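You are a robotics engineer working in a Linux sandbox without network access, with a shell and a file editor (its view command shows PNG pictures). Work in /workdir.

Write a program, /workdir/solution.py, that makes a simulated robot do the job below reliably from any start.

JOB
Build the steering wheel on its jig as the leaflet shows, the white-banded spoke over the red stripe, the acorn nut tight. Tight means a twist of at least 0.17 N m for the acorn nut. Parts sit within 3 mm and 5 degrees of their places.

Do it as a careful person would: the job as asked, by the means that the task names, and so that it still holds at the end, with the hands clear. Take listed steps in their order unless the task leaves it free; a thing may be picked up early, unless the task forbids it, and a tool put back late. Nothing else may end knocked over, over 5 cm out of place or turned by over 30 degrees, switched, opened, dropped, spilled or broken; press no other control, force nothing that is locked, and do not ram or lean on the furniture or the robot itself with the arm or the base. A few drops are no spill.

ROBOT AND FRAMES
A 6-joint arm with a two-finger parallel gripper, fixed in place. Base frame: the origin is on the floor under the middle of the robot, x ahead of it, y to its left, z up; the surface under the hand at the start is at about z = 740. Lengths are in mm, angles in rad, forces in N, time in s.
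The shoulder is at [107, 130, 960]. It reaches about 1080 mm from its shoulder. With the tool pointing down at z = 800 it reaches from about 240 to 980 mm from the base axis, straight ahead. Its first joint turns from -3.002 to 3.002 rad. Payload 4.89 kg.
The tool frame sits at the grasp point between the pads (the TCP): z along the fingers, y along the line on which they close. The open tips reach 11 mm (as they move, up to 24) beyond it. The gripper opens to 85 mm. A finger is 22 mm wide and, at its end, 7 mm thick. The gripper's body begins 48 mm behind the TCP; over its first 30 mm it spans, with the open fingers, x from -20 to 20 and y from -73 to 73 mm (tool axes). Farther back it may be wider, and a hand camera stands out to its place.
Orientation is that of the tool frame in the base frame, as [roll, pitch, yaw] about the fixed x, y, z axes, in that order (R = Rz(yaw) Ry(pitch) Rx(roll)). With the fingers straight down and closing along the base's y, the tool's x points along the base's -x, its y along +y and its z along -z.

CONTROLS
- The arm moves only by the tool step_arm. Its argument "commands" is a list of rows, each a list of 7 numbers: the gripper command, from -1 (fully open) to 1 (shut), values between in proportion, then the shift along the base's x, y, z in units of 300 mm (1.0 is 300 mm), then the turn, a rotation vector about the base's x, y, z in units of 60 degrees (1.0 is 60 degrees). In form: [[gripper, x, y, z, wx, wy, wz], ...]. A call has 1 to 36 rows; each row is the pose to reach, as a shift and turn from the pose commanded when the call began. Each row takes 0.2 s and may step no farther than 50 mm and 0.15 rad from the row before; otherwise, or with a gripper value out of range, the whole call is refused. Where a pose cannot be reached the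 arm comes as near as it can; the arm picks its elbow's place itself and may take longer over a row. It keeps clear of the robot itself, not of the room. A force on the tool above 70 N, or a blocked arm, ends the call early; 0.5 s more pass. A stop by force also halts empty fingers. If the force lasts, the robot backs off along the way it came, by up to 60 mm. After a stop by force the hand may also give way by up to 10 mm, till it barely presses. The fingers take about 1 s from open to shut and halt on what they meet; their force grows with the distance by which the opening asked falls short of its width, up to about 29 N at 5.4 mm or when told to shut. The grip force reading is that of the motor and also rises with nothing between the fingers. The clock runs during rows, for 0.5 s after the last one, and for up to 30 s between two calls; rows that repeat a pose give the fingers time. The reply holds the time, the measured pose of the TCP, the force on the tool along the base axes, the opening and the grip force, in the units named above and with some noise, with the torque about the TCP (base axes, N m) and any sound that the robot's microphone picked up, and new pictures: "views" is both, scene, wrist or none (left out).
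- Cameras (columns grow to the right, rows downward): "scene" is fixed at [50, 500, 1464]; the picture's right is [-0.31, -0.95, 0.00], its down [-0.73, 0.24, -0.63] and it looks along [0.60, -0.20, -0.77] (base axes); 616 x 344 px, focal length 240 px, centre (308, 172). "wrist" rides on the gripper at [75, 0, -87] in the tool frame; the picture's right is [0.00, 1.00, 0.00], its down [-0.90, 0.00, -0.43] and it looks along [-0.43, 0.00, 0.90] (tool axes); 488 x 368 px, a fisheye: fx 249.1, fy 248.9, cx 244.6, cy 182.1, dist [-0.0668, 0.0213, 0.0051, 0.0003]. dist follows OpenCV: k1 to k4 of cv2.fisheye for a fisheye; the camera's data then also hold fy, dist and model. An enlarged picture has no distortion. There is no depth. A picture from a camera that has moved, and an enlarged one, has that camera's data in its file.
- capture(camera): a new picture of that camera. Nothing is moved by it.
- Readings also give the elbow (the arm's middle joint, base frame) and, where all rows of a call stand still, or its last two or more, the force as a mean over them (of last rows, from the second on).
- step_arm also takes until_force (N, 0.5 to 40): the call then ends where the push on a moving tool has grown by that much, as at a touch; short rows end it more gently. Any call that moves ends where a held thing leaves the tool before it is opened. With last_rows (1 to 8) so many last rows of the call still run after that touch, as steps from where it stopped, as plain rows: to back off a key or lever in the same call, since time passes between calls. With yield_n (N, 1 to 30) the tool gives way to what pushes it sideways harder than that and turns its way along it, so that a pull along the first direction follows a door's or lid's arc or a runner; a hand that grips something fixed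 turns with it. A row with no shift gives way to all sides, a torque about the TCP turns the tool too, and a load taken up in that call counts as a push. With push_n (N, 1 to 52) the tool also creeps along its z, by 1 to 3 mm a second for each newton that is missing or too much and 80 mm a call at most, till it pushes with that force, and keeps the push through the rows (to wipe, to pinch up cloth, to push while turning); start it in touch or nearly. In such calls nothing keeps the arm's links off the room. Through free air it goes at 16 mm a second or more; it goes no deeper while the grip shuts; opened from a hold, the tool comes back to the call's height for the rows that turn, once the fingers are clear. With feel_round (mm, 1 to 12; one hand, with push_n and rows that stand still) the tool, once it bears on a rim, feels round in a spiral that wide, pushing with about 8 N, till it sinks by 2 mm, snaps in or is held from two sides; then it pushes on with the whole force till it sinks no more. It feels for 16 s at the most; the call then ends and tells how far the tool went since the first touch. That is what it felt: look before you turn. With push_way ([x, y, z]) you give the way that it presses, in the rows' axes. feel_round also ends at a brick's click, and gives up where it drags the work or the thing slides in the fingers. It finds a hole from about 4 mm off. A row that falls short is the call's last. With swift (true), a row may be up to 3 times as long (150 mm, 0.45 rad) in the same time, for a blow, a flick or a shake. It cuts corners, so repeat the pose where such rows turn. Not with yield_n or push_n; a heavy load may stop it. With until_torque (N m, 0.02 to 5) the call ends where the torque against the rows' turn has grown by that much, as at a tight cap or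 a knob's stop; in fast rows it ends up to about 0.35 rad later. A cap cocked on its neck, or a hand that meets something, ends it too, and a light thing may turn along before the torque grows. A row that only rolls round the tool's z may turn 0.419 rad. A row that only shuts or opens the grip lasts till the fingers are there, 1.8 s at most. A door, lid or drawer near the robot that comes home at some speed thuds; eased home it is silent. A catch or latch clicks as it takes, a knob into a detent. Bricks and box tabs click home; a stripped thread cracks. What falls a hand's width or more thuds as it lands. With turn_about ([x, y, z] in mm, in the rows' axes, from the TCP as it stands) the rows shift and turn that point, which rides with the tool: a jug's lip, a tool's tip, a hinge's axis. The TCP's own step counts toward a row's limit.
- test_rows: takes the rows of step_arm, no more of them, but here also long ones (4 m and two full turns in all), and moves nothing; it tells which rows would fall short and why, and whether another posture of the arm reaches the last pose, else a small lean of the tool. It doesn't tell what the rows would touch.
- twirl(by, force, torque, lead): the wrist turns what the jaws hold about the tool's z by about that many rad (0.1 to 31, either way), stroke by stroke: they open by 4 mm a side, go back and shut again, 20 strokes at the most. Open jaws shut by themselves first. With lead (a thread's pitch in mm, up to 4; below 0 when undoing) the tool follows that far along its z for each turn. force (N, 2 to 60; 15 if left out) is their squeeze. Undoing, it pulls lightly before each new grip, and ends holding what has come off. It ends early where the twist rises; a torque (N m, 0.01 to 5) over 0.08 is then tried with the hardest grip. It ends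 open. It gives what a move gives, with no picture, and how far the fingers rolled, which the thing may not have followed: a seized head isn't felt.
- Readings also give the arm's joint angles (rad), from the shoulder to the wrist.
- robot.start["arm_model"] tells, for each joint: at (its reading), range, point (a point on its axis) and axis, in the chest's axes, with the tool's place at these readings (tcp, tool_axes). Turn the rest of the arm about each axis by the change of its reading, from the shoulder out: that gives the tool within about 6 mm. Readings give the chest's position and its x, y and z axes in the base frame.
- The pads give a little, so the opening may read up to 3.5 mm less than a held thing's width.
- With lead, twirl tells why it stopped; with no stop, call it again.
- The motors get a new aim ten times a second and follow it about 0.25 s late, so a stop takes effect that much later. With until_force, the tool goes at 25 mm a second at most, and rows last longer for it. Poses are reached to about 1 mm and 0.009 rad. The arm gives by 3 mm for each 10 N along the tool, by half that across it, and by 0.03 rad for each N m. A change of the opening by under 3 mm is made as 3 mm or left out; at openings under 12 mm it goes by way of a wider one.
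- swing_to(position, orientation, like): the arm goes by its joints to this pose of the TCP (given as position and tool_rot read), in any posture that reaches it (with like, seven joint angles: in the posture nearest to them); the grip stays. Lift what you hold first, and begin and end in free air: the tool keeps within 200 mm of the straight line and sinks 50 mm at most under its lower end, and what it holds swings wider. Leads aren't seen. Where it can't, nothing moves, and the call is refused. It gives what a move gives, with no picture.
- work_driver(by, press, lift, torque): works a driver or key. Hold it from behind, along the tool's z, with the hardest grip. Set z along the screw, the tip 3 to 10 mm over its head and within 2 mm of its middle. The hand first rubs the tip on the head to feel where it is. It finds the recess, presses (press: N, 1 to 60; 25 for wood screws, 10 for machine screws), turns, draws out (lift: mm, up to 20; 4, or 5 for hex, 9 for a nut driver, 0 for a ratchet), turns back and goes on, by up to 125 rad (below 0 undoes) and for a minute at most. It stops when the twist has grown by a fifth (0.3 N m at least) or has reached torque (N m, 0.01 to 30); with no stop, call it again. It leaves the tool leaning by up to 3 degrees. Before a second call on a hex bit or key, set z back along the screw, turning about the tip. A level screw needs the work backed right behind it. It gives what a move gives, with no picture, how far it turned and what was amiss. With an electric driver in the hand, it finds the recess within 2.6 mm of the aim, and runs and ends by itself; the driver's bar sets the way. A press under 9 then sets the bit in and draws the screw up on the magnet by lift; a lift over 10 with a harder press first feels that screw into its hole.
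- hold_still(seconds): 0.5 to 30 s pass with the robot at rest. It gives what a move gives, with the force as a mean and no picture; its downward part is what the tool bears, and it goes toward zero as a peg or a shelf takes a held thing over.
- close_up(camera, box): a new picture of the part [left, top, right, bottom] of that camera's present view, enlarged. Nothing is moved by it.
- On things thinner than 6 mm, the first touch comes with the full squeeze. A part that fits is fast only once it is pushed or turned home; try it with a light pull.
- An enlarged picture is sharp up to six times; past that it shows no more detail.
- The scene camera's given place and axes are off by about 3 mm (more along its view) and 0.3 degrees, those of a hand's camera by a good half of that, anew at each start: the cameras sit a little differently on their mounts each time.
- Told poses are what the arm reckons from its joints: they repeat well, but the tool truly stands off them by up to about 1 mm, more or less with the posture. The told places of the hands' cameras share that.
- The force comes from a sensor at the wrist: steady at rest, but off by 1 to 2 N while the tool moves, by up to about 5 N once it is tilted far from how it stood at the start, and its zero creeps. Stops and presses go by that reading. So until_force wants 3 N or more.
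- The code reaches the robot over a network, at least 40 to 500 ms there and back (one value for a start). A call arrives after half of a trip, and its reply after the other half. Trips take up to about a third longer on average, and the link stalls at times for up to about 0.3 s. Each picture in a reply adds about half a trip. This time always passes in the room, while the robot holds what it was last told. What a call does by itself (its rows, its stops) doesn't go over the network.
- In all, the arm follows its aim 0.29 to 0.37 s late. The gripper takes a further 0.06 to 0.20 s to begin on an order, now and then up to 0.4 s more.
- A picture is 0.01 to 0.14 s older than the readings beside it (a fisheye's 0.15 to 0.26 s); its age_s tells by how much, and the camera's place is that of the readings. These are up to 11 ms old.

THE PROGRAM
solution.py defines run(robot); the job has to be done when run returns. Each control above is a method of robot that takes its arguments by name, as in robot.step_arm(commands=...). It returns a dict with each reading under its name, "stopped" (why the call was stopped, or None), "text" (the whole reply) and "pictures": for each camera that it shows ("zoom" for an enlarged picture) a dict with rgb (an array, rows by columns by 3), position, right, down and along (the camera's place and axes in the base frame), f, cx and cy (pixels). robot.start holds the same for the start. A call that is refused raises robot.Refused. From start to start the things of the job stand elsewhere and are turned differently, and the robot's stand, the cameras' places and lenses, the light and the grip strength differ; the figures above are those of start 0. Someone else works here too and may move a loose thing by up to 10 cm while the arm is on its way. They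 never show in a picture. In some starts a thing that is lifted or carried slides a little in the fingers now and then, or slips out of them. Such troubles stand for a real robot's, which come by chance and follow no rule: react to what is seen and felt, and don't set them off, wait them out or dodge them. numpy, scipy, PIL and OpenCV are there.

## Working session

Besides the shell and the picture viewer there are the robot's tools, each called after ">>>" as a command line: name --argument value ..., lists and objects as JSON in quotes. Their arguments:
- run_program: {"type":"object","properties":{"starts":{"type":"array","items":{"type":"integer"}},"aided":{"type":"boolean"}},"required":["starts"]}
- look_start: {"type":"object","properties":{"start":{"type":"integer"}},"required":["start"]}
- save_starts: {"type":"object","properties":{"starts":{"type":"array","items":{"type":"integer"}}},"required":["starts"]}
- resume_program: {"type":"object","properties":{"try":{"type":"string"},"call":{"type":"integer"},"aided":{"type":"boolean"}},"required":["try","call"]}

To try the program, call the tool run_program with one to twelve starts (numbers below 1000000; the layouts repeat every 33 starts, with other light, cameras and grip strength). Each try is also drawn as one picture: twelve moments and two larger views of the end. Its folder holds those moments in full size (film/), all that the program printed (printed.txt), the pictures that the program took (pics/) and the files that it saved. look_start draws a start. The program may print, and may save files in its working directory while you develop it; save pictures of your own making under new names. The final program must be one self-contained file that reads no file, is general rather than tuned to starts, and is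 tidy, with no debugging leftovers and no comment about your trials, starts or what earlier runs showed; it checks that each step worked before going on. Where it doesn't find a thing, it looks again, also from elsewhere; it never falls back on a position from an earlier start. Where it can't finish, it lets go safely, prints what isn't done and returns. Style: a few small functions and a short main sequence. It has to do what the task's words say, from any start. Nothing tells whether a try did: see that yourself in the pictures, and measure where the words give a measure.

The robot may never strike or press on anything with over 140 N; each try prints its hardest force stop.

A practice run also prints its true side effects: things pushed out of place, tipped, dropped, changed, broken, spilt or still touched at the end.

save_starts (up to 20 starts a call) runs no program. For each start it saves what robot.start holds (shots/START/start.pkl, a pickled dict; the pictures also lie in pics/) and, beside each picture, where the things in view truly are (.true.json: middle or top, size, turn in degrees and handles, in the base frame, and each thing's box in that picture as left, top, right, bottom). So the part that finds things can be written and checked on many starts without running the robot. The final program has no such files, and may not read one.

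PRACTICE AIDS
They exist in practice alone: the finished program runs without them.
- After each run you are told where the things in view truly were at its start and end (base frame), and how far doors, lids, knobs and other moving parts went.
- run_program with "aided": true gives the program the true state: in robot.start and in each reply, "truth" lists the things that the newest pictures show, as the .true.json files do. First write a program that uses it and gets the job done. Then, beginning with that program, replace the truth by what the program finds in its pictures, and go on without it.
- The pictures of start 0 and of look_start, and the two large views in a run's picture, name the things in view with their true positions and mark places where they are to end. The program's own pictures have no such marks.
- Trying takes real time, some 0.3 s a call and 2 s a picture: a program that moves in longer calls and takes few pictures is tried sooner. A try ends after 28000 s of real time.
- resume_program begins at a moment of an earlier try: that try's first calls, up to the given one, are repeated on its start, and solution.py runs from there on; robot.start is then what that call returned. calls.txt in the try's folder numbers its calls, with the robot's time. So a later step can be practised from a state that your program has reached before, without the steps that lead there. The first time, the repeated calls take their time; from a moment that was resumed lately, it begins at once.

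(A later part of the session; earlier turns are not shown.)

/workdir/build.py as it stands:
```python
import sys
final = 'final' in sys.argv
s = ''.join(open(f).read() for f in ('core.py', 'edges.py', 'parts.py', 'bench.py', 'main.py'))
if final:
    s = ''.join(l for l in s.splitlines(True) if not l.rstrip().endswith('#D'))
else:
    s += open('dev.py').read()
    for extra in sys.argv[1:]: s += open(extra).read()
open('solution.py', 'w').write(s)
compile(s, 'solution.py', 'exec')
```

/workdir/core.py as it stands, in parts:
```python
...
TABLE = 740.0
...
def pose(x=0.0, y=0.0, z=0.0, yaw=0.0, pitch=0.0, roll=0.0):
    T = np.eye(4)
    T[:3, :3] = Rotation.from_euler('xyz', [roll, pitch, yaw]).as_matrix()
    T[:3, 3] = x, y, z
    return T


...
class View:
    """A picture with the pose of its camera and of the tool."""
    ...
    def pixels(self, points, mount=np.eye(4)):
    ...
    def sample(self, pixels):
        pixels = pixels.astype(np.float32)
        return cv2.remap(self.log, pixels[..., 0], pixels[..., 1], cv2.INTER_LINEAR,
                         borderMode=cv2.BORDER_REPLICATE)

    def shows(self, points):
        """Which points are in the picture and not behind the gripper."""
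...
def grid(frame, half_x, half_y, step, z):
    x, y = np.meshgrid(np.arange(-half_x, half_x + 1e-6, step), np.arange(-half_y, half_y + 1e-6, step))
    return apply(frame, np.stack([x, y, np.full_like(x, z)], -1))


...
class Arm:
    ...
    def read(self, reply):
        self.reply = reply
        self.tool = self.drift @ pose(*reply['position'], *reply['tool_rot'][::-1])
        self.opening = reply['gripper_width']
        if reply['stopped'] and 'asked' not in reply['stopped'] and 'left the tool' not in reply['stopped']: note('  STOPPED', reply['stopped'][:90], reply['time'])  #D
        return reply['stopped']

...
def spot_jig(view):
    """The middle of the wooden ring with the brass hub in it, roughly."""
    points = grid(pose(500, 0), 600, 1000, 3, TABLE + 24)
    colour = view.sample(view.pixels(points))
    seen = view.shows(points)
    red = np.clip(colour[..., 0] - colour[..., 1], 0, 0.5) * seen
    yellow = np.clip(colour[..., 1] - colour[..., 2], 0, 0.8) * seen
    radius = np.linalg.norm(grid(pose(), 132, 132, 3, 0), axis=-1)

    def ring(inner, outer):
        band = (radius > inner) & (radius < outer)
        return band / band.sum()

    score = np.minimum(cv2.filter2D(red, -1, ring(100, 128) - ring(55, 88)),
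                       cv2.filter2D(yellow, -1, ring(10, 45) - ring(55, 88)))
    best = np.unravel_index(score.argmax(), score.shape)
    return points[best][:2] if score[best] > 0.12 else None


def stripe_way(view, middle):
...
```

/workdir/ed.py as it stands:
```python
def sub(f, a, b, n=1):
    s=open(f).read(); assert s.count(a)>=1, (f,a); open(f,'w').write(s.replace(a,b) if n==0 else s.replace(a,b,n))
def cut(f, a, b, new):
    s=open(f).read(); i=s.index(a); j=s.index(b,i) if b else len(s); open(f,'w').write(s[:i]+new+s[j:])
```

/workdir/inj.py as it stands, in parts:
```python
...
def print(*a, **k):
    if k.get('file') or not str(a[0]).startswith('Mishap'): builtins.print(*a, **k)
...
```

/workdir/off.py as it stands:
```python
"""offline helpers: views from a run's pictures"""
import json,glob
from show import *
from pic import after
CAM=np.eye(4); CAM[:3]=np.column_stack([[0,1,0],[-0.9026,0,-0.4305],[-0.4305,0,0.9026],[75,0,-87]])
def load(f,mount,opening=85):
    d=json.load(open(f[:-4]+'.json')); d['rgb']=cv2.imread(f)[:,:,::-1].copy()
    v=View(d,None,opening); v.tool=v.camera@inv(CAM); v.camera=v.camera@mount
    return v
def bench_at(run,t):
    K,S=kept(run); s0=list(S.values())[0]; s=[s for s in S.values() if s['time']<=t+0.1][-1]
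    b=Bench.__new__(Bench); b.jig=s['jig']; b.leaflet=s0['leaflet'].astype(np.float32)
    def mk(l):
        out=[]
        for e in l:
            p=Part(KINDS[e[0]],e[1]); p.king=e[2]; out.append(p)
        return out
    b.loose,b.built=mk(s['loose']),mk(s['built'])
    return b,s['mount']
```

```bash
cd /workdir && sed -n 1,290p main.py
```

```text
# ---------------------------------------------------------------- taking and moving parts

LEANS = [(pitch, roll) for pitch in span(0.7, 0.175) for roll in span(0.26, 0.13)]
LOOK_FROM = 60.0


def holds(kind, leans):
    """Tool poses on the part, in its own frame, each with how awkward it is."""
    for floor in (kind.floor, 7, 13):
        for pitch, roll in leans:
            low = 11 * abs(np.sin(pitch)) + (kind.width / 2 + 7.5) * abs(np.sin(roll))
            if floor + low > kind.top - 2:
                continue
            for spot in kind.spots:
                hold = raised(spot, floor + low) @ pose(pitch=pitch, roll=roll) @ DOWN @ pose(z=-tip_length(kind.width))
                backward, camera_low = hold[:3, 0] @ kind.key < 0, max(0, -hold[2, 0])
                yield (np.linalg.norm((spot - kind.spots[0])[:2, 3]) + 25 * backward + 8 * (floor - kind.floor)
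                       + 40 * abs(pitch) + 150 * abs(roll) + 40 * camera_low), hold


def aim(seat, part, hold):
    """The seat, turned for a round part so that the tool needn't follow the part's own turn."""
    return seat @ pose(yaw=-yaw_of(hold)) if part.kind in (PLATE, NUT) else seat


def in_reach(tool):
    return reachable(tool) and reachable(raised(tool, LOOK_FROM))


def choose_grip(bench, part, top, leans=((0, 0),), seat=None):
    """The best (hold, opening) that is clear of the heights in top, and that serves at the seat too."""
    here = bench.arm.tool[:3, 0]
    options = sorted(holds(part.kind, leans), key=lambda option: option[0] - (part.pose @ option[1])[:3, 0] @ here)
    for _, hold in options:
        tool = part.pose @ hold
        failed = any(np.linalg.norm(apply(inv(T) @ tool, [0, 30, 0]) - [0, 30, 0]) < 7 for T in bench.failed_grips)
        if not failed and in_reach(tool) and (seat is None or reachable(aim(seat, part, hold) @ hold)):
            for opening in part.kind.width + np.array([18, 12, 7]):
                if all(bench.gap(top, apply(tool, hand(width))) > 0.5 for width in (opening, part.kind.width)):
                    return hold, opening
    return None


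def righting_moves(part):
    """Ways to right a tipped part: the tool's poses from the grip on; the last is the way out.

    A felloe is taken by one end, swung under the hand and laid over on its other end.
    A spoke is rolled till it settles on its next face. The nut is turned dome upwards.
    """
    tips = DOWN @ pose(z=-tip_length(part.kind.width))
    if part.kind is FELLOE:
        for side in (1, -1):
            end = part.pose @ pose(-114) @ pose(yaw=0.35 * side) @ pose(114, 0, 11, -side * np.pi / 2)
            yield [end @ pose(x, 0, z, pitch=pitch) @ pose(z=-1.5) @ tips
                   for x, z, pitch in ((0, 0, -0.87), (0, 102, -0.87), (10, 102, 1.05), (10, 84, 1.05),
                                       (65, 60, 0.6), (105, -2, 0), (105, 20, 0))]
    elif part.kind is SPOKE:
        for side, yaw in product((1, -1), (0, np.pi)):
            yield [part.pose @ pose(9, 0, 9, yaw) @ pose(0, -side * y, z, roll=side * roll) @ pose(z=2) @ tips
                   for y, z, roll in ((0, 0, 0), (0, 18, 0), (0, 14, 0.97), (0, 0, 0.97), (25, 8, 0.97))]
    elif part.kind is NUT:
        yield [part.pose @ pose(-5, 0, z, np.pi, pitch) @ pose(z=-4) @ tips
               for z, pitch in ((12, -0.7), (35, -0.7), (30, 0.7), (10, 0.7), (45, 0.7))]


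def way_to_right(bench, part, top):
    """Righting moves for which the bench has room and the arm has reach."""
    if bench.gap(cv2.dilate(top, disc(1.6 * part.kind.width)), part.outline()) < -1:
        return None
    room = np.where(MAP[..., 0] > 220, 400, np.where(top > 0, top + 10, -20))
    for moves in righting_moves(part):
        rolls = [posture(T)[1] for T in moves]
        if np.ptp(rolls) < 2 and all(reachable(T, 0.4) and in_reach(T) and bench.gap(room, apply(T, hand(40))) > 0
                                     for T in moves):
            return moves
    return None


def useful_grip(bench, part, top, seat):
    """A grip with which the part can go to the seat, or be righted if it is tipped."""
    if not part.tipped:
        return choose_grip(bench, part, top, seat=seat)
    moves = way_to_right(bench, part, top)
    return moves and (inv(part.pose) @ moves[0], part.kind.width + 16)


def free_place(bench, part, seat):
    """Where else the held part can be laid down so that it is clear of the wheel and easy to take again."""
    top, wide = bench.obstacles(2), bench.obstacles(24)
    wide[(RADIUS < 220) | (cv2.erode(UNCLUTTERED.astype(np.uint8), disc(30)) == 0)] = 99
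    room = np.where(top > 0, top, -40)
    places = grid(bench.jig, 200, 560, 20, 0).reshape(-1, 3)
    places = places[np.abs(np.linalg.norm(places[:, :2] - FIRST_AXIS[:2], axis=1) - 620) < 240]
    away = np.linalg.norm(places - part.pose[:3, 3], axis=1)
    places = places[np.argsort(away + 1000 * (away < 130))]
    for tipped in [True, False] if part.tipped and seat is not None else [False]:
        for place in places:
            for turn in sorted(span(3.0, 0.5), key=abs):
                trial = Part(part.kind, pose(*place, yaw_of(part.pose) + turn))
                trial.tipped, tool = tipped, trial.pose @ part.hold
                if (bench.gap(wide, np.vstack([trial.outline(), place])) > -1 and in_reach(tool)
                        and bench.gap(room, apply(tool, hand(part.kind.width + 12))) > 0
                        and useful_grip(bench, trial, cv2.dilate(top, disc(4)), seat)):
                    return trial.pose
    raise Trouble('there is no free place on the bench')


def in_fingers(arm, part):
    return arm.grip > 0.9 and min(part.kind.width, part.kind.height) - 4.5 < arm.opening < part.kind.width + 10


def check_grip(arm, part):
    if not in_fingers(arm, part):
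        raise Trouble(f'the {part.kind.name} is not in the fingers')


def find_in_hand(arm, part):
    """Measures how the part sits in the fingers: as it did, sunk between them, or shifted and swung."""
    check_grip(arm, part)
    view, kind = arm.look(), part.kind
    pads = pose(z=tip_length(kind.width) - 6)
    frame, to_pads = arm.tool @ pads, inv(part.hold @ pads)
    edges = moved(to_pads, kind.edges)
    sunk = search(view, edges, frame, 0, 0, span(8, 1) + 6, 0, 0, 0)
    swung = search(view, edges, frame, span(9, 1.5), 0, span(7.5, 1.5) + 4.5, 0, span(0.24, 0.03), 0)
    results = []
    for handicap, guess, doubt in ((0, frame, [1, 0.5, 0.15, 0.002, 0.002, 0.006]),
                                   (0.05, sunk, [0.4, 0.5, 1, 0.002, 0.003, 0.006]),
                                   (0.1, swung, [2, 0.5, 1, 0.002, 0.03, 0.006])):
        found, _, share = fit([view], edges, guess, doubt, (2, 1.4, 1, 0.7, 0.5, 0.5))
        shift = np.linalg.norm(apply(found, edges[:, :3]) - apply(frame, edges[:, :3]), axis=1).max()
        if not handicap or shift > 2.8:
            results.append((share - handicap, share, found))
    _, share, found = max(results, key=lambda result: result[0])
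    d = inv(frame) @ found; note('  in hand', d[:3, 3].round(1), (1000 * cv2.Rodrigues(d[:3, :3])[0].ravel()).round(), *(f'{r[1]:.2f}' for r in results), 'MOVED' * int(share != results[0][1]))  #D
    keep('hand', view, kind.name, arm.tool @ inv(part.hold), found @ to_pads)  #D
    if share < 0.4 or (inv(frame) @ found)[2, 2] < np.cos(0.12):
        raise Trouble(f'the {kind.name} does not sit in the fingers as it should')
    part.pose = found @ to_pads
    part.hold = inv(part.pose) @ arm.tool


def grasp(bench, part, hold, opening):
    arm, tool = bench.arm, part.pose @ hold
    bench.loose = [other for other in bench.loose if other is not part]
    bench.failed_grips.append(tool)
    arm.fingers(opening)
    arm.move(raised(tool, 28))
    arm.move(tool, step=5, until_force=6)
    tips = apply(inv(part.pose) @ arm.tool, [0, 0, tip_length(part.kind.width)])[2]
    stopped_short = (arm.tool - tool)[2, 3] > 2.5 and tips > part.kind.top - 5
    if stopped_short:
        arm.move(raised(arm.tool, 3))
    part.hold = inv(part.pose) @ arm.tool
    arm.fingers(0)
    note('  gripped', arm.opening, round(tips, 1), arm.reply['contact_force'], arm.reply['time'], 'SHORT' * int(stopped_short))  #D
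    check_grip(arm, part)
    arm.load = part
    if stopped_short:
        raise Trouble(f'the {part.kind.name} lay higher than it seemed')


def carry(bench, part, goal):
    arm = bench.arm
    arm.move(raised(arm.tool, 12))
    if arm.reply['contact_force'][2] < -12:
        arm.load = None
        raise Trouble(f'the {part.kind.name} is stuck')
    arm.move(raised(arm.tool, 18))
    check_grip(arm, part)
    bench.failed_grips = []
    inject(bench, part, goal)  #D
    bench.travel(goal)
    check_grip(arm, part)


def let_go(arm):
    if arm.grip > 0.9 and arm.opening > 5:
        arm.fingers(arm.opening + 12)
    arm.load = None
    arm.move(raised(arm.tool, LOOK_FROM))
    arm.fingers(85)


def set_down(bench, part, seat=None):
    """Lays the held part on a free place, from which it can go on to the seat. One that stands on edge is toppled."""
    arm, place = bench.arm, free_place(bench, part, seat)
    carry(bench, part, raised(place @ part.hold, 22 + part.sag))
    on_edge = arm.opening < part.kind.width - 5
    note('  set down at', local(bench, place), 'ON EDGE' * on_edge)  #D
    tool = arm.tool @ pose(roll=0.5 * on_edge)
    arm.move(tool, at_height(tool, TABLE + 12), step=4, until_force=4)
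    if on_edge:
        arm.fingers(70)
    let_go(arm)
    part.pose = place
    bench.loose.append(part)


def turn_over(bench, part, seat):
    """Rights the held part where it lies."""
    arm = bench.arm
    _, lifted, swung, *lowering, way_out = way_to_right(bench, part, bench.obstacles(2))
    note('  TURN over', part.kind.name, local(bench, part.pose))  #D
    arm.move(lifted, swung)
    check_grip(arm, part)
    arm.move(*lowering, step=4, until_force=20 if part.kind is FELLOE else 5)
    arm.fingers(arm.opening + 5)
    arm.move(way_out, step=5)
    let_go(arm)
    bench.loose.append(part)
    bench.look_round(part.pose[:3, 3])


# ---------------------------------------------------------------- fitting parts

def line_up(arm, part, target):
    """Brings the held part to the target; the last corrections are for its hole."""
    arm.move(target @ part.hold)
    for _ in range(2):
        miss = apply(target, part.kind.key) - apply(arm.tool @ inv(part.hold), part.kind.key)
        if np.hypot(*miss[:2]) > 0.4:
            arm.move(pose(*miss[:2]) @ arm.tool)


def work_in(arm, reach):
    """Circles the tool under a light push, so that the part in or under the fingers finds its way down."""
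    turns = np.arange(1, 25)
    radii = reach * np.minimum(np.minimum(turns / 12, 1), (24 - turns) / 4)
    start = arm.tool
    spiral = [pose(r * np.cos(k * np.pi / 4), r * np.sin(k * np.pi / 4)) @ start for k, r in zip(turns, radii)]
    arm.follow(spiral, push_n=4)
    note('  WORKED in', (arm.tool - start)[:3, 3].round(1), arm.reply['contact_force'], arm.reply['stopped'])  #D


def height_over(seat, arm, part):
    """How far the held part's middle or its hole is above the seat."""
    return apply(inv(seat) @ arm.tool @ inv(part.hold), [(0, 0, 0), part.kind.key])[:, 2].max()


def engage(bench, part, seat):
    """Takes the held part to the jig and lowers it onto its pin, dowels or stud.

    The heavy plate comes in between two handles: its weight on one would lever that spoke out.
    """
    arm, kind = bench.arm, part.kind
    rise, engaged = {SPOKE: (21, 12.5), FELLOE: (21, 10), PLATE: (29, 3), NUT: (14, 13)}[kind]
    above = raised(seat @ part.hold, rise + 12)
    if kind is PLATE:
        carry(bench, part, pose(*(bench.between_spokes(part, 200) - seat)[:2, 3], -45) @ above)
    carry(bench, part, above)
    for _ in range(4):
        find_in_hand(arm, part)
        line_up(arm, part, raised(seat, rise))
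        arm.move(raised(arm.tool, -rise - 4), step=3, until_force=5)
        note('  down', (inv(seat) @ arm.tool @ inv(part.hold))[:3, 3].round(1), bool(arm.reply['stopped']))  #D
        if height_over(seat, arm, part) > engaged:
            work_in(arm, 1.6)
        find_in_hand(arm, part)
        if height_over(seat, arm, part) < engaged:
            return
        arm.move(raised(arm.tool, rise - height_over(seat, arm, part) + 4))
    raise Trouble(f'the {kind.name} does not go into its place')


def on_top(seat, part):
    """The tool pose at which the shut finger tips touch the seated part."""
    return seat @ pose(*part.kind.spots[0][:2, 3], part.kind.height + tip_length(0), yaw_of(part.hold)) @ DOWN


def press(arm, touch, above=14):
    """Presses down with the shut finger tips and tells how far above the touch pose they bear."""
    arm.move(at_height(arm.tool, touch[2, 3] + above), raised(touch, above))
    if arm.grip < 1:
        arm.fingers(0)
    arm.move(raised(touch, -6), step=3, until_force=5)
    note('  pressed', round((arm.tool - touch)[2, 3], 1), bool(arm.reply['stopped']), 'HIGH' * int(abs((arm.tool - touch)[2, 3]) > 1.8))  #D
    return (arm.tool - touch)[2, 3]


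def reach_down(arm, opening, goal):
    """Takes the shut finger tips off the part, opens them and lowers them round it."""
    arm.move(raised(arm.tool, 4))
    arm.fingers(opening)
    arm.move(goal, step=3, until_force=5)


def press_home(arm, part, seat, astray=False):
```

```bash
cd /workdir && sed -n 290,530p main.py; cat t_cast.py; cat inj.py; cat dev.py
```

```text
def press_home(arm, part, seat, astray=False):
    """Lets go of the engaged part and presses it down. If it hangs it is rubbed in, or else taken again."""
    touch = on_top(seat, part)
    arm.fingers(arm.opening + 10)
    proud = press(arm, touch)
    for _ in range(3):
        if proud > 1.8 and not astray:
            work_in(arm, 3)
            proud = press(arm, touch)
    if proud < -1.8:
        raise Trouble(f'the {part.kind.name} is not in its place')
    if proud > 1.8 or astray:
        reach_down(arm, part.kind.width + 32, raised(touch, proud - 12))
        arm.fingers(0)
        raise Trouble(f'the {part.kind.name} does not go home')


def screw_down(arm, part, seat):
    """Starts the nut on the stud and turns it till it is tight. If it isn't home then, it is taken off again."""
    arm.follow([arm.tool] * 3, push_n=8, feel_round=3)
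    note('  felt', (inv(seat) @ arm.tool @ inv(part.hold))[:3, 3].round(1), arm.reply['stopped'])  #D
    stop = ''
    for _ in range(3):
        stop = stop or arm.twirl(by=20, torque=0.3, lead=1.5)
        note('  twirl', (inv(seat) @ arm.tool @ inv(part.hold))[:3, 3].round(1), stop, arm.opening)  #D
    gripping = arm.tool
    if 'torque asked for' not in stop or press(arm, on_top(seat, part)) > 2.5:
        reach_down(arm, part.kind.width + 12, gripping)
        for _ in range(3):
            if not in_fingers(arm, part):
                arm.twirl(by=-20, torque=0.8, lead=-1.5)
        raise Trouble('the acorn nut did not come tight on the plate')


def insert(bench, part, seat):
    arm, kind = bench.arm, part.kind
    find_in_hand(arm, part)
    seat = aim(seat, part, part.hold)
    engage(bench, part, seat)
    if kind is NUT:
        screw_down(arm, part, seat)
    elif kind is not PLATE:
        press_home(arm, part, seat)
    let_go(arm)
    part.pose = seat
    bench.built.append(part)
    bench.before = bench.look_at_jig()


# ---------------------------------------------------------------- the job

def distance(part, other):
    return np.linalg.norm(part.outline()[:, None, :2] - other.outline()[:, :2], axis=-1).min()


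def candidates(bench, step):
    """The loose parts that could be meant, those near the jig first."""
    for surveys_left in (2, 1, 0):
        parts = [part for part in bench.loose if part.kind is step.kind and (part.king or not step.king)]
        if parts:
            return sorted(parts, key=lambda part: np.linalg.norm(part.outline() - bench.jig[:3, 3], axis=1).min())
        if surveys_left:
            note('  SURVEY')  #D
            bench.survey()
    raise Trouble(f'the {step.name} was not found')


def plan(bench, step):
    """The part to take next, its grip, and what is to be done with it."""
    parts, seated = candidates(bench, step), Part(step.kind, step.seat)
    nearest = sorted(bench.loose, key=lambda part: np.linalg.norm((part.pose - bench.arm.tool)[:2, 3]))
    in_the_way = [part for part in nearest if step.kind is SPOKE and distance(part, seated) < 12]
    for part in parts:
        grip = set(in_the_way) <= {part} and useful_grip(bench, part, bench.obstacles(2, part), step.seat)
        if grip:
            return part, grip, turn_over if part.tipped else insert
    for part in in_the_way + parts + sorted(bench.loose, key=lambda other: distance(other, parts[0]))[1:3]:
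        grip = choose_grip(bench, part, bench.obstacles(2, part), LEANS)
        if grip:
            return part, grip, set_down
    raise Trouble(f'the {step.name} cannot be gripped where it lies')


def approach(bench, step):
    """Goes over the part to take next, until a look from there bears the plan out."""
    arm = bench.arm
    for look in range(7):
        part, grip, action = plan(bench, step)
        above = raised(part.pose @ grip[0], LOOK_FROM)
        away = inv(arm.tool) @ above
        note(' approach', part.kind.name, local(bench, part.pose), action.__name__, grip[0][:3, 3].round(), grip[1], 'seen', getattr(part, 'seen', '-'), 'tipped' * bool(part.tipped))  #D
        if look and np.linalg.norm(away[:3, 3]) < 8 + 6 * look and (away[0, 0] > 0.95 or look > 2):
            break
        bench.travel(above)
        if look < 6:
            count = len(bench.loose)
            bench.update([arm.look()], part)
            if len(bench.loose) < count:
                note('  LOST from sight', count, len(bench.loose))  #D
                bench.look_round(part.pose[:3, 3])
    return part, grip, action


def feel(bench, part):
    """Sets the shut finger tips on the stray part, and so learns how high it lies."""
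    touch = pose(*part.pose[:2, 3], TABLE + part.kind.height + tip_length(0), facing_robot(part.pose[:3, 3])) @ DOWN
    bench.travel(raised(touch, 70))
    part.pose = raised(part.pose, max(0, press(bench.arm, touch, 70)))


def drag_to_middle(bench, nut):
    """Draws the nut to the middle of its gap between two spokes; gives the only grip that there is room for."""
    start, middle = bench.arm.tool, raised(bench.between_spokes(nut, 76), 12)
    bench.arm.follow(line(start, pose(*(middle - nut.pose)[:2, 3]) @ start, 1.5), push_n=3)
    nut.pose = middle
    ways = [pose(z=8 + tip_length(24), yaw=yaw) @ DOWN for yaw in (0, np.pi)]
    return min(ways, key=lambda hold: abs(posture(middle @ hold)[1])), 38


def fetch_stray(bench, part):
    """Takes a part that lies askew and lays it on the bench."""
    arm, (x, y, _) = bench.arm, (part.pose - bench.jig)[:3, 3]
    in_gap = part.kind is NUT and 50 < np.hypot(x, y) < 95
    if part.kind is NUT:
        parallax = 0.046 * in_gap * (part.pose - bench.before.camera)[:3, 3] * [1, 1, 0]
        part.pose = pose(*part.pose[:3, 3] + parallax, np.arctan2(y, x) - np.pi / 6)
    part.king = part.kind is SPOKE and not any(other.king for other in bench.loose + bench.built)
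    part.sag = 35
    feel(bench, part)
    grip = in_gap and drag_to_middle(bench, part)
    let_go(arm)
    if part.kind in (SPOKE, FELLOE):
        sharpen(arm.look(), part)
    note('  STRAY', part.kind.name, local(bench, part.pose), round(part.pose[2, 3] - TABLE), 'GAP' * int(in_gap), getattr(part, 'seen', ''))  #D
    grip = grip or choose_grip(bench, part, bench.obstacles(2, part), LEANS)
    if grip:
        grasp(bench, part, *grip)
        set_down(bench, part)
    elif np.hypot(x, y) < 220:
        raise Trouble(f'the {part.kind.name} lies on the jig where it cannot be gripped')


def check_built(bench):
    """Presses on spokes and felloes that no longer look as they did, and takes off what is plainly astray."""
    arm, changed = bench.arm, bench.changes(bench.look_at_jig(), bench.before)
    note('  changed', [round(float(changed[bench.area(part)].mean()), 2) for part in bench.built])  #D
    for part in bench.built[::-1]:
        pile = [other for other in bench.built if np.linalg.norm((other.pose - part.pose)[:2, 3]) < 20]
        doubt = max(changed[bench.area(other)].mean() for other in pile)
        if part.kind in (SPOKE, FELLOE) and part is pile[-1] and doubt > 0.15:
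            note('  CHECK', part.kind.name, local(bench, part.pose))  #D
            bench.travel(raised(on_top(part.pose, part), 30))
            bench.built.remove(part)
            arm.load = part
            press_home(arm, part, part.pose, doubt > 0.48)
            let_go(arm)
            bench.built.append(part)


def recover(bench):
    """After a mishap: lays down what is still held, clears away strays and checks what is built."""
    arm = bench.arm
    spot = arm.tool[:3, 3]
    if arm.load and in_fingers(arm, arm.load):
        set_down(bench, arm.load)
    let_go(arm)
    stray = bench.find_stray(spot)
    if stray:
        fetch_stray(bench, stray)
    check_built(bench)


PATIENCE = 16
Step = namedtuple('Step', 'name kind seat king', defaults=[False])


def steps(jig):
    """The leaflet's steps, in their order."""
    ways = [jig @ pose(yaw=k * np.pi / 3) for k in range(6)]
    middle = pose(*jig[:3, 3], facing_robot(jig[:3, 3]))
    spokes = [Step(f'spoke {k + 1}' if k else 'king spoke', SPOKE, T @ pose(105, 0, 20), not k)
              for k, T in enumerate(ways)]
    felloes = [Step(f'felloe {k + 1}', FELLOE, T @ pose(114, 0, 29)) for k, T in enumerate(ways)]
    return spokes + felloes + [Step('hub plate', PLATE, raised(middle, 38)), Step('acorn nut', NUT, raised(middle, 53))]


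def open_steps(bench):
    return [step for step in steps(bench.jig)
            if not any(np.allclose(part.pose[:3, 3], step.seat[:3, 3]) for part in bench.built)]


def build(bench):
    """Works on the first open step until none is left, or until it gets no farther."""
    trouble, most_built, rounds = None, 0, 0
    while open_steps(bench):
        most_built, rounds = max(most_built, len(bench.built)), 0 if len(bench.built) > most_built else rounds + 1
        if rounds > PATIENCE:
            raise trouble or Trouble('the part could not be brought to its place')
        try:
            if trouble:
                recover(bench)
            if rounds % 4 == 3:
                bench.survey()
            trouble, step = None, open_steps(bench)[0]
            checkpoint(bench, step.name)  #D
            part, grip, action = approach(bench, step)
            grasp(bench, part, *grip)
            action(bench, part, step.seat if part.kind is step.kind else None)
        except Trouble as mishap:
            note('  TROUBLE', mishap, '|', bench.arm.reply['stopped'], local(bench, bench.arm.tool), round(bench.arm.tool[2, 3] - TABLE), bench.arm.reply['time'])  #D
            print(f'Mishap: {mishap}.')
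            trouble = mishap


def withdraw(arm):
    """Lowers what may still be held till it rests, lets go and takes the hand clear."""
    if arm.grip > 0.9 and arm.opening > 5:
        arm.move(at_height(arm.tool, TABLE), step=5, until_force=4)
    if arm.tool[2, 3] < TABLE + 220:
        let_go(arm)
        arm.move(at_height(arm.tool, TABLE + 280))


def run(robot):
    arm, bench = Arm(robot), None
    try:
        bench = Bench(arm)
        note('jig', bench.jig[:2, 3].round(1), arm.mount[:3, 3].round(1), len(bench.loose))  #D
        build(bench)
        note('DONE', arm.reply['time'])  #D
    except Trouble as trouble:
        left = ', '.join(step.name for step in open_steps(bench)) if bench else 'the whole wheel'
        print(f'Not done: {left} ({trouble}).')
    finally:  #D
        dump()  #D
    withdraw(arm)
import cv2,glob,numpy as np
R=[]
fs=[(d[6:],f'{d}/pics/000_wrist.png') for d in glob.glob('shots/*')]
seen=set(f[0] for f in fs)
for d in sorted(glob.glob('runs/0*')):
    s=d.split('start')[1]
    if s not in seen: seen.add(s); fs.append((s,f'{d}/pics/000_wrist.png'))
for s,f in fs:
    im=cv2.imread(f)
    if im is None: continue
    im=im[:,:,::-1].astype(np.float32); m=np.percentile(im.reshape(-1,3),60,axis=0); g=im.mean(2)
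    c=g[20:200,120:370]; noise=np.median(np.abs(cv2.Laplacian(c,cv2.CV_32F)))/m.mean()*100
    e=lambda s_: np.percentile(np.hypot(cv2.Sobel(cv2.GaussianBlur(g,(0,0),s_),cv2.CV_32F,1,0),cv2.Sobel(cv2.GaussianBlur(g,(0,0),s_),cv2.CV_32F,0,1))[200:330,60:430],99)
    R.append((int(s),m.mean(),np.log(m[0]/m[1]),np.log(m[1]/m[2]),(im.max(2)>250).mean()*100,noise,e(.5)/e(2),*m))
R=np.array(R); print(len(R),np.median(R,0).round(2))
for k,n in enumerate(['bright','r/g','g/b','clip%','noise','sharp'],1):
    o=R[np.argsort(R[:,k])]; print(n,'low',[(int(r[0]),round(float(r[k]),2)) for r in o[:5]],'high',[(int(r[0]),round(float(r[k]),2)) for r in o[::-1][:6]])
INJECT = 0.6
import builtins
def print(*a, **k):
    if k.get('file') or not str(a[0]).startswith('Mishap'): builtins.print(*a, **k)
REPEAT = {'acorn nut': 2}
ZONE = {'acorn nut': (0, 110)}


import pickle
KEPT = []
def note(*a):
    with open('dev.txt', 'a') as f: print(*a, file=f)
def keep(tag, view, name, guess, found):
    KEPT.append((tag, view.lens, view.camera, view.tool, view.opening, name, guess, found))
def local(bench, T):
    L = inv(bench.jig) @ T
    return '(%.0f %.0f %.0fd)' % (L[0, 3], L[1, 3], np.degrees(yaw_of(L)))
STATES = {}
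def checkpoint(bench, name):
    if name in STATES: return
    note(name, bench.arm.reply['time'])
    f = lambda ps: [(p.kind.name, p.pose, p.king, p.hold) for p in ps]
    STATES[name] = dict(jig=bench.jig, mount=bench.arm.mount, eyes=bench.arm.eyes, loose=f(bench.loose), built=f(bench.built), time=bench.arm.reply['time'], leaflet=bench.leaflet.astype(np.float16) if not STATES else None)
def dump():
    pickle.dump((KEPT, STATES), open('kept.pkl', 'wb'))
INJECT = 0.0
RNG = np.random.default_rng()
def inject(bench, part, goal):
    """dev: open the fingers at a random moment of the carry"""
    part.drops = getattr(part, 'drops', 0)
    if part.kind.name in REPEAT:
        if np.linalg.norm((goal - bench.jig)[:2, 3]) > 130 or DROPPED.count(part.kind.name) >= REPEAT[part.kind.name]: return
        DROPPED.append(part.kind.name)
    elif RNG.random() >= INJECT or DROPPED.count((len(bench.built))) >= 1: return
    DROPPED.append(len(bench.built))
    arm = bench.arm; rows = []
    real = arm.follow
    arm.follow = lambda poses, **o: rows.extend(poses)
    bench.travel(goal)
    del arm.follow
    ks = [k for k in range(1, max(2, len(rows) - 3))]
    near = [k for k in ks if np.linalg.norm((rows[k + 1] - bench.jig)[:2, 3]) < 220]
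    k = int(RNG.choice(near if near and RNG.random() < 0.4 else ks[:30]))
    if part.kind.name in REPEAT:
        lo, hi = ZONE[part.kind.name]
        k = int(RNG.choice([k for k in ks if lo < np.linalg.norm((rows[k + 1] - bench.jig)[:2, 3]) < hi] or ks))
    cmds = []; k = min(k, 31)
    for i, T in enumerate(rows[:k + 4]):
        turn = Rotation.from_matrix(T[:3, :3] @ arm.tool[:3, :3].T).as_rotvec()
        cmds.append([1.0 if i < k else 1 - (part.kind.width + 8) / 42.5, *((T - arm.tool)[:3, 3] / 300).tolist(), *(turn / np.radians(60)).tolist()])
    arm.grip = cmds[-1][0]
    arm.read(arm.robot.step_arm(commands=cmds))
    raise Trouble('INJ')
DROPPED = []
REPEAT = {}
ZONE = {'acorn nut': (30, 170), 'hub plate': (60, 260), 'felloe': (0, 400)}
```

```bash
cd /workdir && ls shots | tr '\n' ' '; ls shots/402/ shots/402/pics 2>/dev/null; ls runs/033_start402 runs/033_start402/pics; cat runs/033_start402/printed.txt; cat t_sur.py; cat pic.py
```

```text
0 1 10 11 12 13 14 15 16 17 18 19 2 3 4 5 6 660 661 662 663 664 665 666 667 668 669 670 671 672 673 674 675 676 677 678 679 693 694 695 696 697 698 699 7 700 701 702 703 704 705 706 707 708 709 710 711 712 726 727 728 729 730 731 732 733 734 735 736 737 738 739 740 741 742 743 744 745 759 760 761 762 763 764 765 766 767 768 769 770 771 772 773 774 775 776 777 778 792 793 794 795 796 797 798 799 8 800 801 802 803 804 805 806 807 808 809 810 811 825 826 827 828 829 830 831 832 833 834 835 836 837 838 839 840 841 842 843 844 9 runs/033_start402:
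calls.txt
film
film.png
kept.pkl
pics
printed.txt
solution.py

runs/033_start402/pics:
000_scene.json
000_scene.png
000_wrist.json
000_wrist.png
002_wrist.json
002_wrist.png
005_wrist.json
005_wrist.png
007_wrist.json
007_wrist.png
010_wrist.json
010_wrist.png
012_wrist.json
012_wrist.png
015_wrist.json
015_wrist.png
Not done: the whole wheel (the jig was not found).
from off import *
import os
def caps(run):
    ts=[float(l.split()[1]) for l in open(f'runs/{run}/calls.txt') if 'capture' in l]
    fs=sorted(glob.glob(f'runs/{run}/pics/*_wrist.png'),key=lambda f:int(f.split('/')[-1].split('_')[0]))[1:]
    return list(zip(ts,fs))
def survey_of(run):
    K,S=kept(run); t0=S['king spoke']['time']; b,m=bench_at(run,t0)
    vs=[load(f,m) for t,f in caps(run) if t<t0-0.5][-5:]
    b.loose=[]; b.update(vs); tints=chart(vs,b.jig)[0]
    return b,vs,tints
if __name__=='__main__':
  ims=[]
  for run in sys.argv[1:]:
    b,vs,tints=survey_of(run)
    t,steep=chart(vs,b.jig)
    im=np.dstack([brassy(tints),coloured(tints)*.7,ramp(tints[...,0],0,.3)])*255
    im=np.ascontiguousarray(im.astype(np.uint8))
    for p in detect(lacking([]),t,steep,(b.heights([])==0)&BENCH_TOP,b.jig): cv2.polylines(im,[cells(b.jig,p.outline()).astype(np.int32)],True,(255,0,255))
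    for p in b.loose: cv2.polylines(im,[cells(b.jig,p.outline()).astype(np.int32)],True,(0,255,0))
    ims.append(im[60:720,90:400]); print(run,len(b.loose),[k.name for k in b.missing()])
  cv2.imwrite('m.png',cv2.resize(np.hstack(ims),None,fx=1.3,fy=1.3))
"""pic.py RUN:time[+k] ... -> m.png (k-th capture after that time)"""
import sys,glob,cv2,json,numpy as np
def after(run,t,k=0):
    ts=[float(l.split()[1]) for l in open(f'runs/{run}/calls.txt') if 'capture' in l]
    fs=sorted(glob.glob(f'runs/{run}/pics/*_wrist.png'),key=lambda f:int(f.split('/')[-1].split('_')[0]))[1:]
    i=next(i for i,x in enumerate(ts) if x>t)+k
    return fs[i],ts[i]
if __name__=='__main__':
    ims=[]
    for a in sys.argv[1:]:
        run,t=a.split(':'); t,*k=t.split('+'); f,tt=after(run,float(t),int(k[0]) if k else 0)
        im=cv2.imread(f); cv2.putText(im,f'{run} {tt}',(5,15),0,.5,(0,255,255)); ims.append(im)
    n=3 if len(ims)>4 else 2
    while len(ims)%n and len(ims)>1: ims.append(ims[0]*0)
    cv2.imwrite('m.png',np.vstack([np.hstack(ims[i:i+n]) for i in range(0,len(ims),n)]))
```

```bash
cd /workdir && cp -r core.py edges.py parts.py bench.py main.py old4/ 2>/dev/null; mkdir -p old5 && cp core.py edges.py parts.py bench.py main.py old5/; cat off.py; python - <<'E'
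import cv2,numpy as np
a=[cv2.imread(f'runs/033_start402/pics/{n}.png') for n in ('002_wrist','005_wrist')]
s=cv2.imread('runs/033_start402/pics/000_scene.png')
def wb(im):
    im=im.astype(np.float32); g=np.array([110,133,145])/np.percentile(im.reshape(-1,3),60,axis=0); return np.clip(im*g,0,255).astype(np.uint8)
top=np.hstack(a); bot=np.hstack([wb(i) for i in a])
cv2.imwrite('m.png',np.vstack([top,bot]))
E
```

```text
"""offline helpers: views from a run's pictures"""
import json,glob
from show import *
from pic import after
CAM=np.eye(4); CAM[:3]=np.column_stack([[0,1,0],[-0.9026,0,-0.4305],[-0.4305,0,0.9026],[75,0,-87]])
def load(f,mount,opening=85):
    d=json.load(open(f[:-4]+'.json')); d['rgb']=cv2.imread(f)[:,:,::-1].copy()
    v=View(d,None,opening); v.tool=v.camera@inv(CAM); v.camera=v.camera@mount
    return v
def bench_at(run,t):
    K,S=kept(run); s0=list(S.values())[0]; s=[s for s in S.values() if s['time']<=t+0.1][-1]
    b=Bench.__new__(Bench); b.jig=s['jig']; b.leaflet=s0['leaflet'].astype(np.float32)
    def mk(l):
        out=[]
        for e in l:
            p=Part(KINDS[e[0]],e[1]); p.king=e[2]; out.append(p)
        return out
    b.loose,b.built=mk(s['loose']),mk(s['built'])
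    return b,s['mount']
```

View /workdir/m.png

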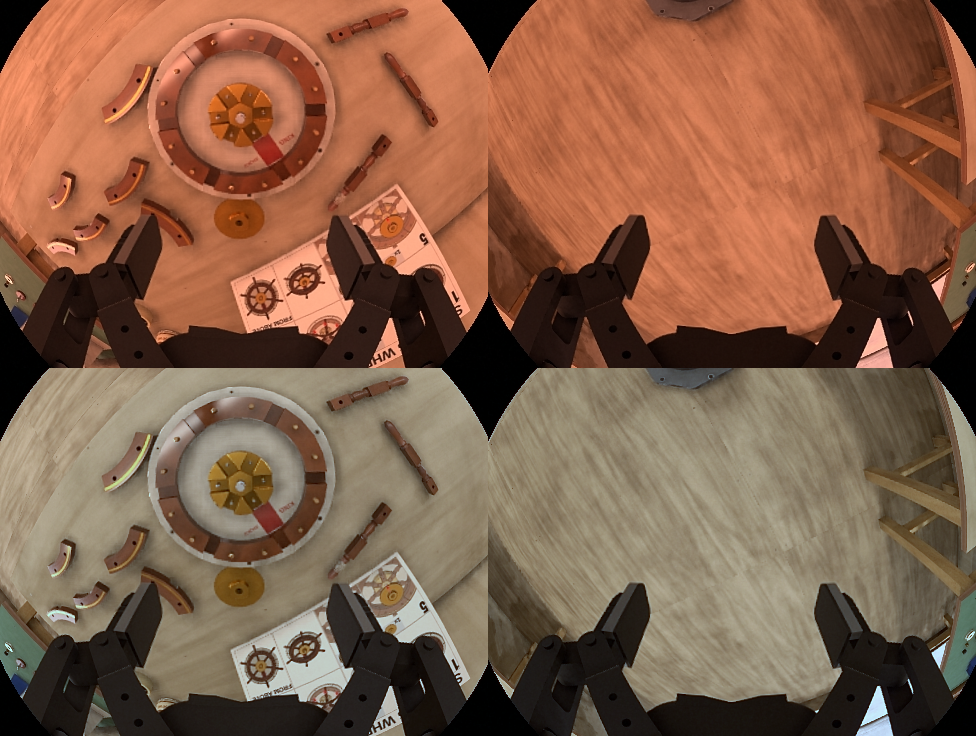

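```bash
cd /workdir && python build.py && cat > t_spot.py <<'E'
from off import *
import pickle,sys
def spot(view, mode):
    points = grid(pose(500, 0), 600, 1000, 3, TABLE + 24)
    seen = view.shows(points)
    tints = -np.diff(view.sample(view.pixels(points)))
    med=np.median(tints[seen],0)
    if mode: tints = tints - med + [0.08,0.18]
    red, yellow = np.clip(tints[...,0],0,.5)*seen, np.clip(tints[...,1],0,.8)*seen
    radius = np.linalg.norm(grid(pose(), 132, 132, 3, 0), axis=-1)
    def ring(inner, outer):
        band = (radius > inner) & (radius < outer)
        return band / band.sum()
    score = np.minimum(cv2.filter2D(red, -1, ring(100, 128) - ring(55, 88)), cv2.filter2D(yellow, -1, ring(10, 45) - ring(55, 88)))
    best = np.unravel_index(score.argmax(), score.shape)
    far=np.linalg.norm(points[...,:2]-points[best][:2],axis=-1)>60
    return points[best][:2], score[best], score[far].max(), med
R=[]
for d in sorted(glob.glob('shots/*')):
    st=pickle.load(open(d+'/start.pkl','rb'))
    tr=json.load(open(glob.glob(d+'/pics/*scene.true.json')[0]))
    things=tr if isinstance(tr,list) else tr.get('things',tr)
    if not R: print(str(things)[:500])
    j=[t for t in things if 'jig' in t['name']][0]
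    c=np.array(j.get('middle',j.get('top')))[:2]
    v=View(st['pictures']['scene'])
    a,b=spot(v,0),spot(v,1)
    R.append((int(d[6:]),np.linalg.norm(a[0]-c),a[1],a[2],np.linalg.norm(b[0]-c),b[1],b[2],*b[3]))
R=np.array(R); np.set_printoptions(precision=2,suppress=True,linewidth=150)
print(np.percentile(R,[0,5,50,95,100],axis=0))
print(R[np.argsort(R[:,2])[:6]]); print(R[np.argsort(R[:,5])[:6]])
R=[]
for d in sorted(glob.glob('runs/03*'))+sorted(glob.glob('runs/02*')):
    fs=sorted(glob.glob(d+'/pics/*_wrist.png'),key=lambda f:int(f.split('/')[-1].split('_')[0]))
    if len(fs)<2: continue
    v=load(fs[1],np.eye(4)); a,b=spot(v,0),spot(v,1)
    w=stripe_way(v,b[0])
    R.append((int(d.split('start')[1]),np.linalg.norm(a[0]-b[0]),a[1],a[2],b[1],b[2],*b[3],w is not None))
R=np.array(R)
print(np.percentile(R,[0,5,50,95,100],axis=0))
print(R[np.argsort(R[:,2])[:6]]); print(R[np.argsort(R[:,4])[:6]])
E
python t_spot.py
```

```text
[{'name': 'king spoke', 'centre': [297.0, 492.0, 749.0], 'size': [175.0, 18.0, 18.0], 'yaw': 135.0, 'tilt': 0, 'foot_top_z': [740.0, 758.0], 'box': [264, 237, 299, 295]}, {'name': 'wheel spoke', 'centre': [348.0, 511.0, 749.0], 'size': [175.0, 18.0, 18.0], 'yaw': 133.0, 'tilt': 0, 'foot_top_z': [740.0, 758.0], 'box': [253, 225, 290, 278]}, {'name': 'wheel spoke', 'centre': [411.0, 340.0, 749.0], 'size': [175.0, 18.0, 18.0], 'yaw': -111.0, 'tilt': 0, 'foot_top_z': [740.0, 758.0], 'box': [291, 212Traceback (most recent call last):
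  File "/workdir/t_spot.py", line 24, in <module>
    j=[t for t in things if 'jig' in t['name']][0]
      ~~~~~~~~~~~~~~~~~~~~~~~~~~~~~~~~~~~~~~~~~^^^
IndexError: list index out of range
```

```bash
cd /workdir && python - <<'E'
import json,glob
t=json.load(open(glob.glob('shots/0/pics/*scene.true.json')[0]))
for x in t: print(x['name'],x.get('centre'),x.get('size'))
E
```

```text
Traceback (most recent call last):
  File "<stdin>", line 3, in <module>
TypeError: string indices must be integers, not 'str'
```

```bash
cd /workdir && python - <<'E'
import json,glob
t=json.load(open(glob.glob('shots/0/pics/*scene.true.json')[0]))
print(t.keys())
for x in t['things']: print(x['name'],x.get('centre'),x.get('size'))
for k in t:
    if k!='things': print(k,str(t[k])[:600])
E
```

```text
dict_keys(['time_s', 'things'])
king spoke [297.0, 492.0, 749.0] [175.0, 18.0, 18.0]
wheel spoke [348.0, 511.0, 749.0] [175.0, 18.0, 18.0]
wheel spoke [411.0, 340.0, 749.0] [175.0, 18.0, 18.0]
wheel spoke [381.0, 699.0, 749.0] [175.0, 18.0, 18.0]
wheel spoke [533.0, 563.0, 749.0] [175.0, 18.0, 18.0]
wheel spoke [231.0, 427.0, 749.0] [175.0, 18.0, 18.0]
rim felloe [601.0, 76.0, 749.0] [44.0, 129.0, 18.0]
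rim felloe [822.0, -156.0, 749.0] [44.0, 129.0, 18.0]
rim felloe [717.0, -36.0, 749.0] [44.0, 129.0, 18.0]
rim felloe [942.0, 142.0, 749.0] [44.0, 129.0, 18.0]
rim felloe [745.0, 122.0, 749.0] [44.0, 129.0, 18.0]
rim felloe [882.0, 1.0, 749.0] [44.0, 129.0, 18.0]
hub plate [787.0, 292.0, 748.0] [94.0, 94.0, 15.0]
acorn nut [1038.0, 86.0, 753.0] [24.0, 28.0, 26.0]
time_s 0.0
```

```bash
cd /workdir && python - <<'E'
s=open('t_spot.py').read()
s=s.replace("""    tr=json.load(open(glob.glob(d+'/pics/*scene.true.json')[0]))
    things=tr if isinstance(tr,list) else tr.get('things',tr)
    if not R: print(str(things)[:500])
    j=[t for t in things if 'jig' in t['name']][0]
    c=np.array(j.get('middle',j.get('top')))[:2]
""","").replace("    R.append((int(d[6:]),np","    c=a[0]\n    R.append((int(d[6:]),np")
open('t_spot.py','w').write(s)
E
python t_spot.py
```

```text
[[  0.     0.     0.1    0.03   0.     0.1    0.03  -0.     0.07]
 [  6.95   0.     0.15   0.04   0.     0.16   0.04   0.04   0.11]
 [735.5    0.     0.24   0.07   0.     0.24   0.07   0.09   0.17]
 [837.05   0.     0.29   0.09   0.     0.29   0.09   0.13   0.22]
 [844.     0.     0.3    0.1    4.24   0.3    0.1    0.18   0.26]]
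[[801.     0.     0.1    0.05   0.     0.1    0.05   0.08   0.17]
 [809.     0.     0.13   0.06   0.     0.13   0.06   0.09   0.16]
 [766.     0.     0.14   0.04   0.     0.14   0.04   0.03   0.08]
 [825.     0.     0.15   0.05   0.     0.15   0.05   0.07   0.13]
 [734.     0.     0.15   0.04   0.     0.15   0.04   0.08   0.16]
 [764.     0.     0.15   0.05   0.     0.15   0.05   0.07   0.16]]
[[801.     0.     0.1    0.05   0.     0.1    0.05   0.08   0.17]
 [809.     0.     0.13   0.06   0.     0.13   0.06   0.09   0.16]
 [766.     0.     0.14   0.04   0.     0.14   0.04   0.03   0.08]
 [734.     0.     0.15   0.04   0.     0.15   0.04   0.08   0.16]
 [825.     0.     0.15   0.05   0.     0.15   0.05   0.07   0.13]
 [660.     0.     0.15   0.05   0.     0.15   0.05   0.15   0.24]]
[[  0.     0.     0.02   0.02   0.02   0.02  -0.     0.06   0.  ]
 [  1.     0.     0.21   0.04   0.23   0.04   0.     0.09   1.  ]
 [ 14.     0.     0.25   0.06   0.25   0.06   0.07   0.16   1.  ]
 [405.2    0.     0.27   0.07   0.27   0.07   0.12   0.22   1.  ]
 [415.     3.     0.28   0.08   0.28   0.08   0.48   0.33   1.  ]]
[[  1.     3.     0.02   0.02   0.02   0.02   0.06   0.16   0.  ]
 [402.     0.     0.06   0.04   0.25   0.08   0.48   0.33   1.  ]
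 [  8.     0.     0.21   0.07   0.25   0.07  -0.     0.1    1.  ]
 [  8.     0.     0.21   0.07   0.25   0.07  -0.     0.1    1.  ]
 [  8.     0.     0.21   0.07   0.26   0.07  -0.     0.1    1.  ]
 [415.     0.     0.21   0.06   0.24   0.07   0.01   0.11   1.  ]]
[[  1.     3.     0.02   0.02   0.02   0.02   0.06   0.16   0.  ]
 [333.     0.     0.23   0.05   0.23   0.05   0.08   0.14   1.  ]
 [  2.     0.     0.23   0.05   0.23   0.05   0.06   0.14   1.  ]
 [  2.     0.     0.23   0.05   0.23   0.05   0.06   0.14   1.  ]
 [  2.     0.     0.23   0.05   0.23   0.05   0.06   0.14   1.  ]
 [  7.     0.     0.23   0.05   0.23   0.05   0.08   0.18   1.  ]]
```

```bash
cd /workdir && python - <<'E'
from ed import *
sub('core.py','''    colour = view.sample(view.pixels(points))
    seen = view.shows(points)
    red = np.clip(colour[..., 0] - colour[..., 1], 0, 0.5) * seen
    yellow = np.clip(colour[..., 1] - colour[..., 2], 0, 0.8) * seen
''','''    tints, seen = -np.diff(view.sample(view.pixels(points))), view.shows(points)
    tints -= np.median(tints[seen], 0)
    red, yellow = np.clip(tints[..., 0], -0.08, 0.42) * seen, np.clip(tints[..., 1], -0.18, 0.62) * seen
''')
sub('core.py','score[best] > 0.12','score[best] > 0.09')
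E
python build.py; cat > t_spot2.py <<'E'
from off import *
import pickle
exec(open('t_spot.py').read().split('R=[]')[0].split('import pickle,sys')[1])
bad=0
for d in sorted(glob.glob('shots/*')):
    v=View(pickle.load(open(d+'/start.pkl','rb'))['pictures']['scene']); p=spot_jig(v); q=spot(v,1)[0]
    if p is None or np.linalg.norm(p-q)>5: print(d,p,q)
print(spot_jig(load('runs/033_start402/pics/002_wrist.png',np.eye(4))), [spot_jig(load(f'runs/033_start402/pics/{n}_wrist.png',np.eye(4))) for n in ('005','007','010','012','015')])
E
python t_spot2.py; grep -n "acorn nut" runs/033_start407/dev.txt | head -3; sed -n '/^acorn nut/,$p' runs/033_start407/dev.txt | head -50
```

```text
[650. 230.] [None, array([653., 230.]), array([650., 227.]), array([647., 224.]), None]
262:acorn nut 1551.2
263: approach acorn nut (-71 -186 -16d) insert [-0. -0. 25.] 42 seen 0.81 9.00 
264: approach acorn nut (-71 -186 -20d) insert [-0. -0. 25.] 42 seen 0.95 9.00 
acorn nut 1551.2
 approach acorn nut (-71 -186 -16d) insert [-0. -0. 25.] 42 seen 0.81 9.00 
 approach acorn nut (-71 -186 -20d) insert [-0. -0. 25.] 42 seen 0.95 9.00 
  gripped 23.9 1.8 [0.3, 0.3, 0.7] 1563.9 
  in hand [-0.4 -0.  -0. ] [ 0. -0. -0.] 0.56 0.49 
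  TROUBLE INJ | None (-1 0 151d) 105 1569.1
  COUNT 13 ['acorn nut']
  STRAY look [(0.84, 'acorn nut', '(12 -82 0d)')] 1586.4
  pressed 21.3 True HIGH
  STRAY acorn nut (0 -76 -90d) 12 GAP 
  gripped 0.0 23.4 [0.3, 0.4, 0.4] 1615.7 SHORT
  TROUBLE the acorn nut is not in the fingers | None (0 -76 90d) 61 1615.7
  COUNT 13 ['acorn nut']
  STRAY look [(0.83, 'acorn nut', '(12 -82 0d)')] 1632.1
  pressed 20.8 True HIGH
  STRAY acorn nut (0 -76 -90d) 12 GAP 
  gripped 0.0 22.6 [0.2, 0.8, -0.2] 1661.0 SHORT
  TROUBLE the acorn nut is not in the fingers | None (-1 -76 90d) 61 1661.0
  COUNT 13 ['acorn nut']
  STRAY look [(0.86, 'acorn nut', '(12 -82 0d)')] 1677.2
  pressed 21.1 True HIGH
  STRAY acorn nut (0 -76 -90d) 12 GAP 
  gripped 0.0 22.8 [0.3, 0.3, 0.3] 1706.4 SHORT
  TROUBLE the acorn nut is not in the fingers | None (0 -77 90d) 61 1706.4
  COUNT 13 ['acorn nut']
  STRAY look [(0.83, 'acorn nut', '(12 -82 0d)')] 1722.6
  pressed 21.1 True HIGH
  STRAY acorn nut (0 -76 -90d) 12 GAP 
  gripped 0.0 22.8 [0.5, 0.3, -0.1] 1751.9 SHORT
  TROUBLE the acorn nut is not in the fingers | None (1 -75 90d) 62 1751.9
  COUNT 13 ['acorn nut']
  STRAY look [(0.85, 'acorn nut', '(12 -82 0d)')] 1768.3
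  pressed 21.1 True HIGH
  STRAY acorn nut (0 -76 -90d) 12 GAP 
  gripped 0.0 22.9 [0.1, 0.5, 0.4] 1797.6 SHORT
  TROUBLE the acorn nut is not in the fingers | None (0 -76 90d) 62 1797.6
  COUNT 13 ['acorn nut']
  STRAY look [(0.82, 'acorn nut', '(12 -82 0d)')] 1813.9
  pressed 21.0 True HIGH
  STRAY acorn nut (0 -76 -90d) 12 GAP 
  gripped 0.0 22.9 [0.3, 0.6, 0.0] 1843.0 SHORT
  TROUBLE the acorn nut is not in the fingers | None (0 -76 90d) 62 1843.0
  COUNT 13 ['acorn nut']
  STRAY look [(0.83, 'acorn nut', '(12 -80 0d)')] 1859.3
  pressed 20.5 True HIGH
  STRAY acorn nut (0 -76 -90d) 12 GAP 
  gripped 0.0 22.7 [-0.2, 0.4, -0.1] 1888.3 SHORT
  TROUBLE the acorn nut is not in the fingers | None (0 -76 90d) 62 1888.3
  COUNT 13 ['acorn nut']
  STRAY look [(0.81, 'acorn nut', '(14 -80 0d)')] 1904.5
```

```bash
cd /workdir && python pic.py 033_start407:1555 033_start407:1572 033_start407:1572+1 033_start407:1572+2 033_start407:1572+3 033_start407:1572+4
```

```text
(no output)
```

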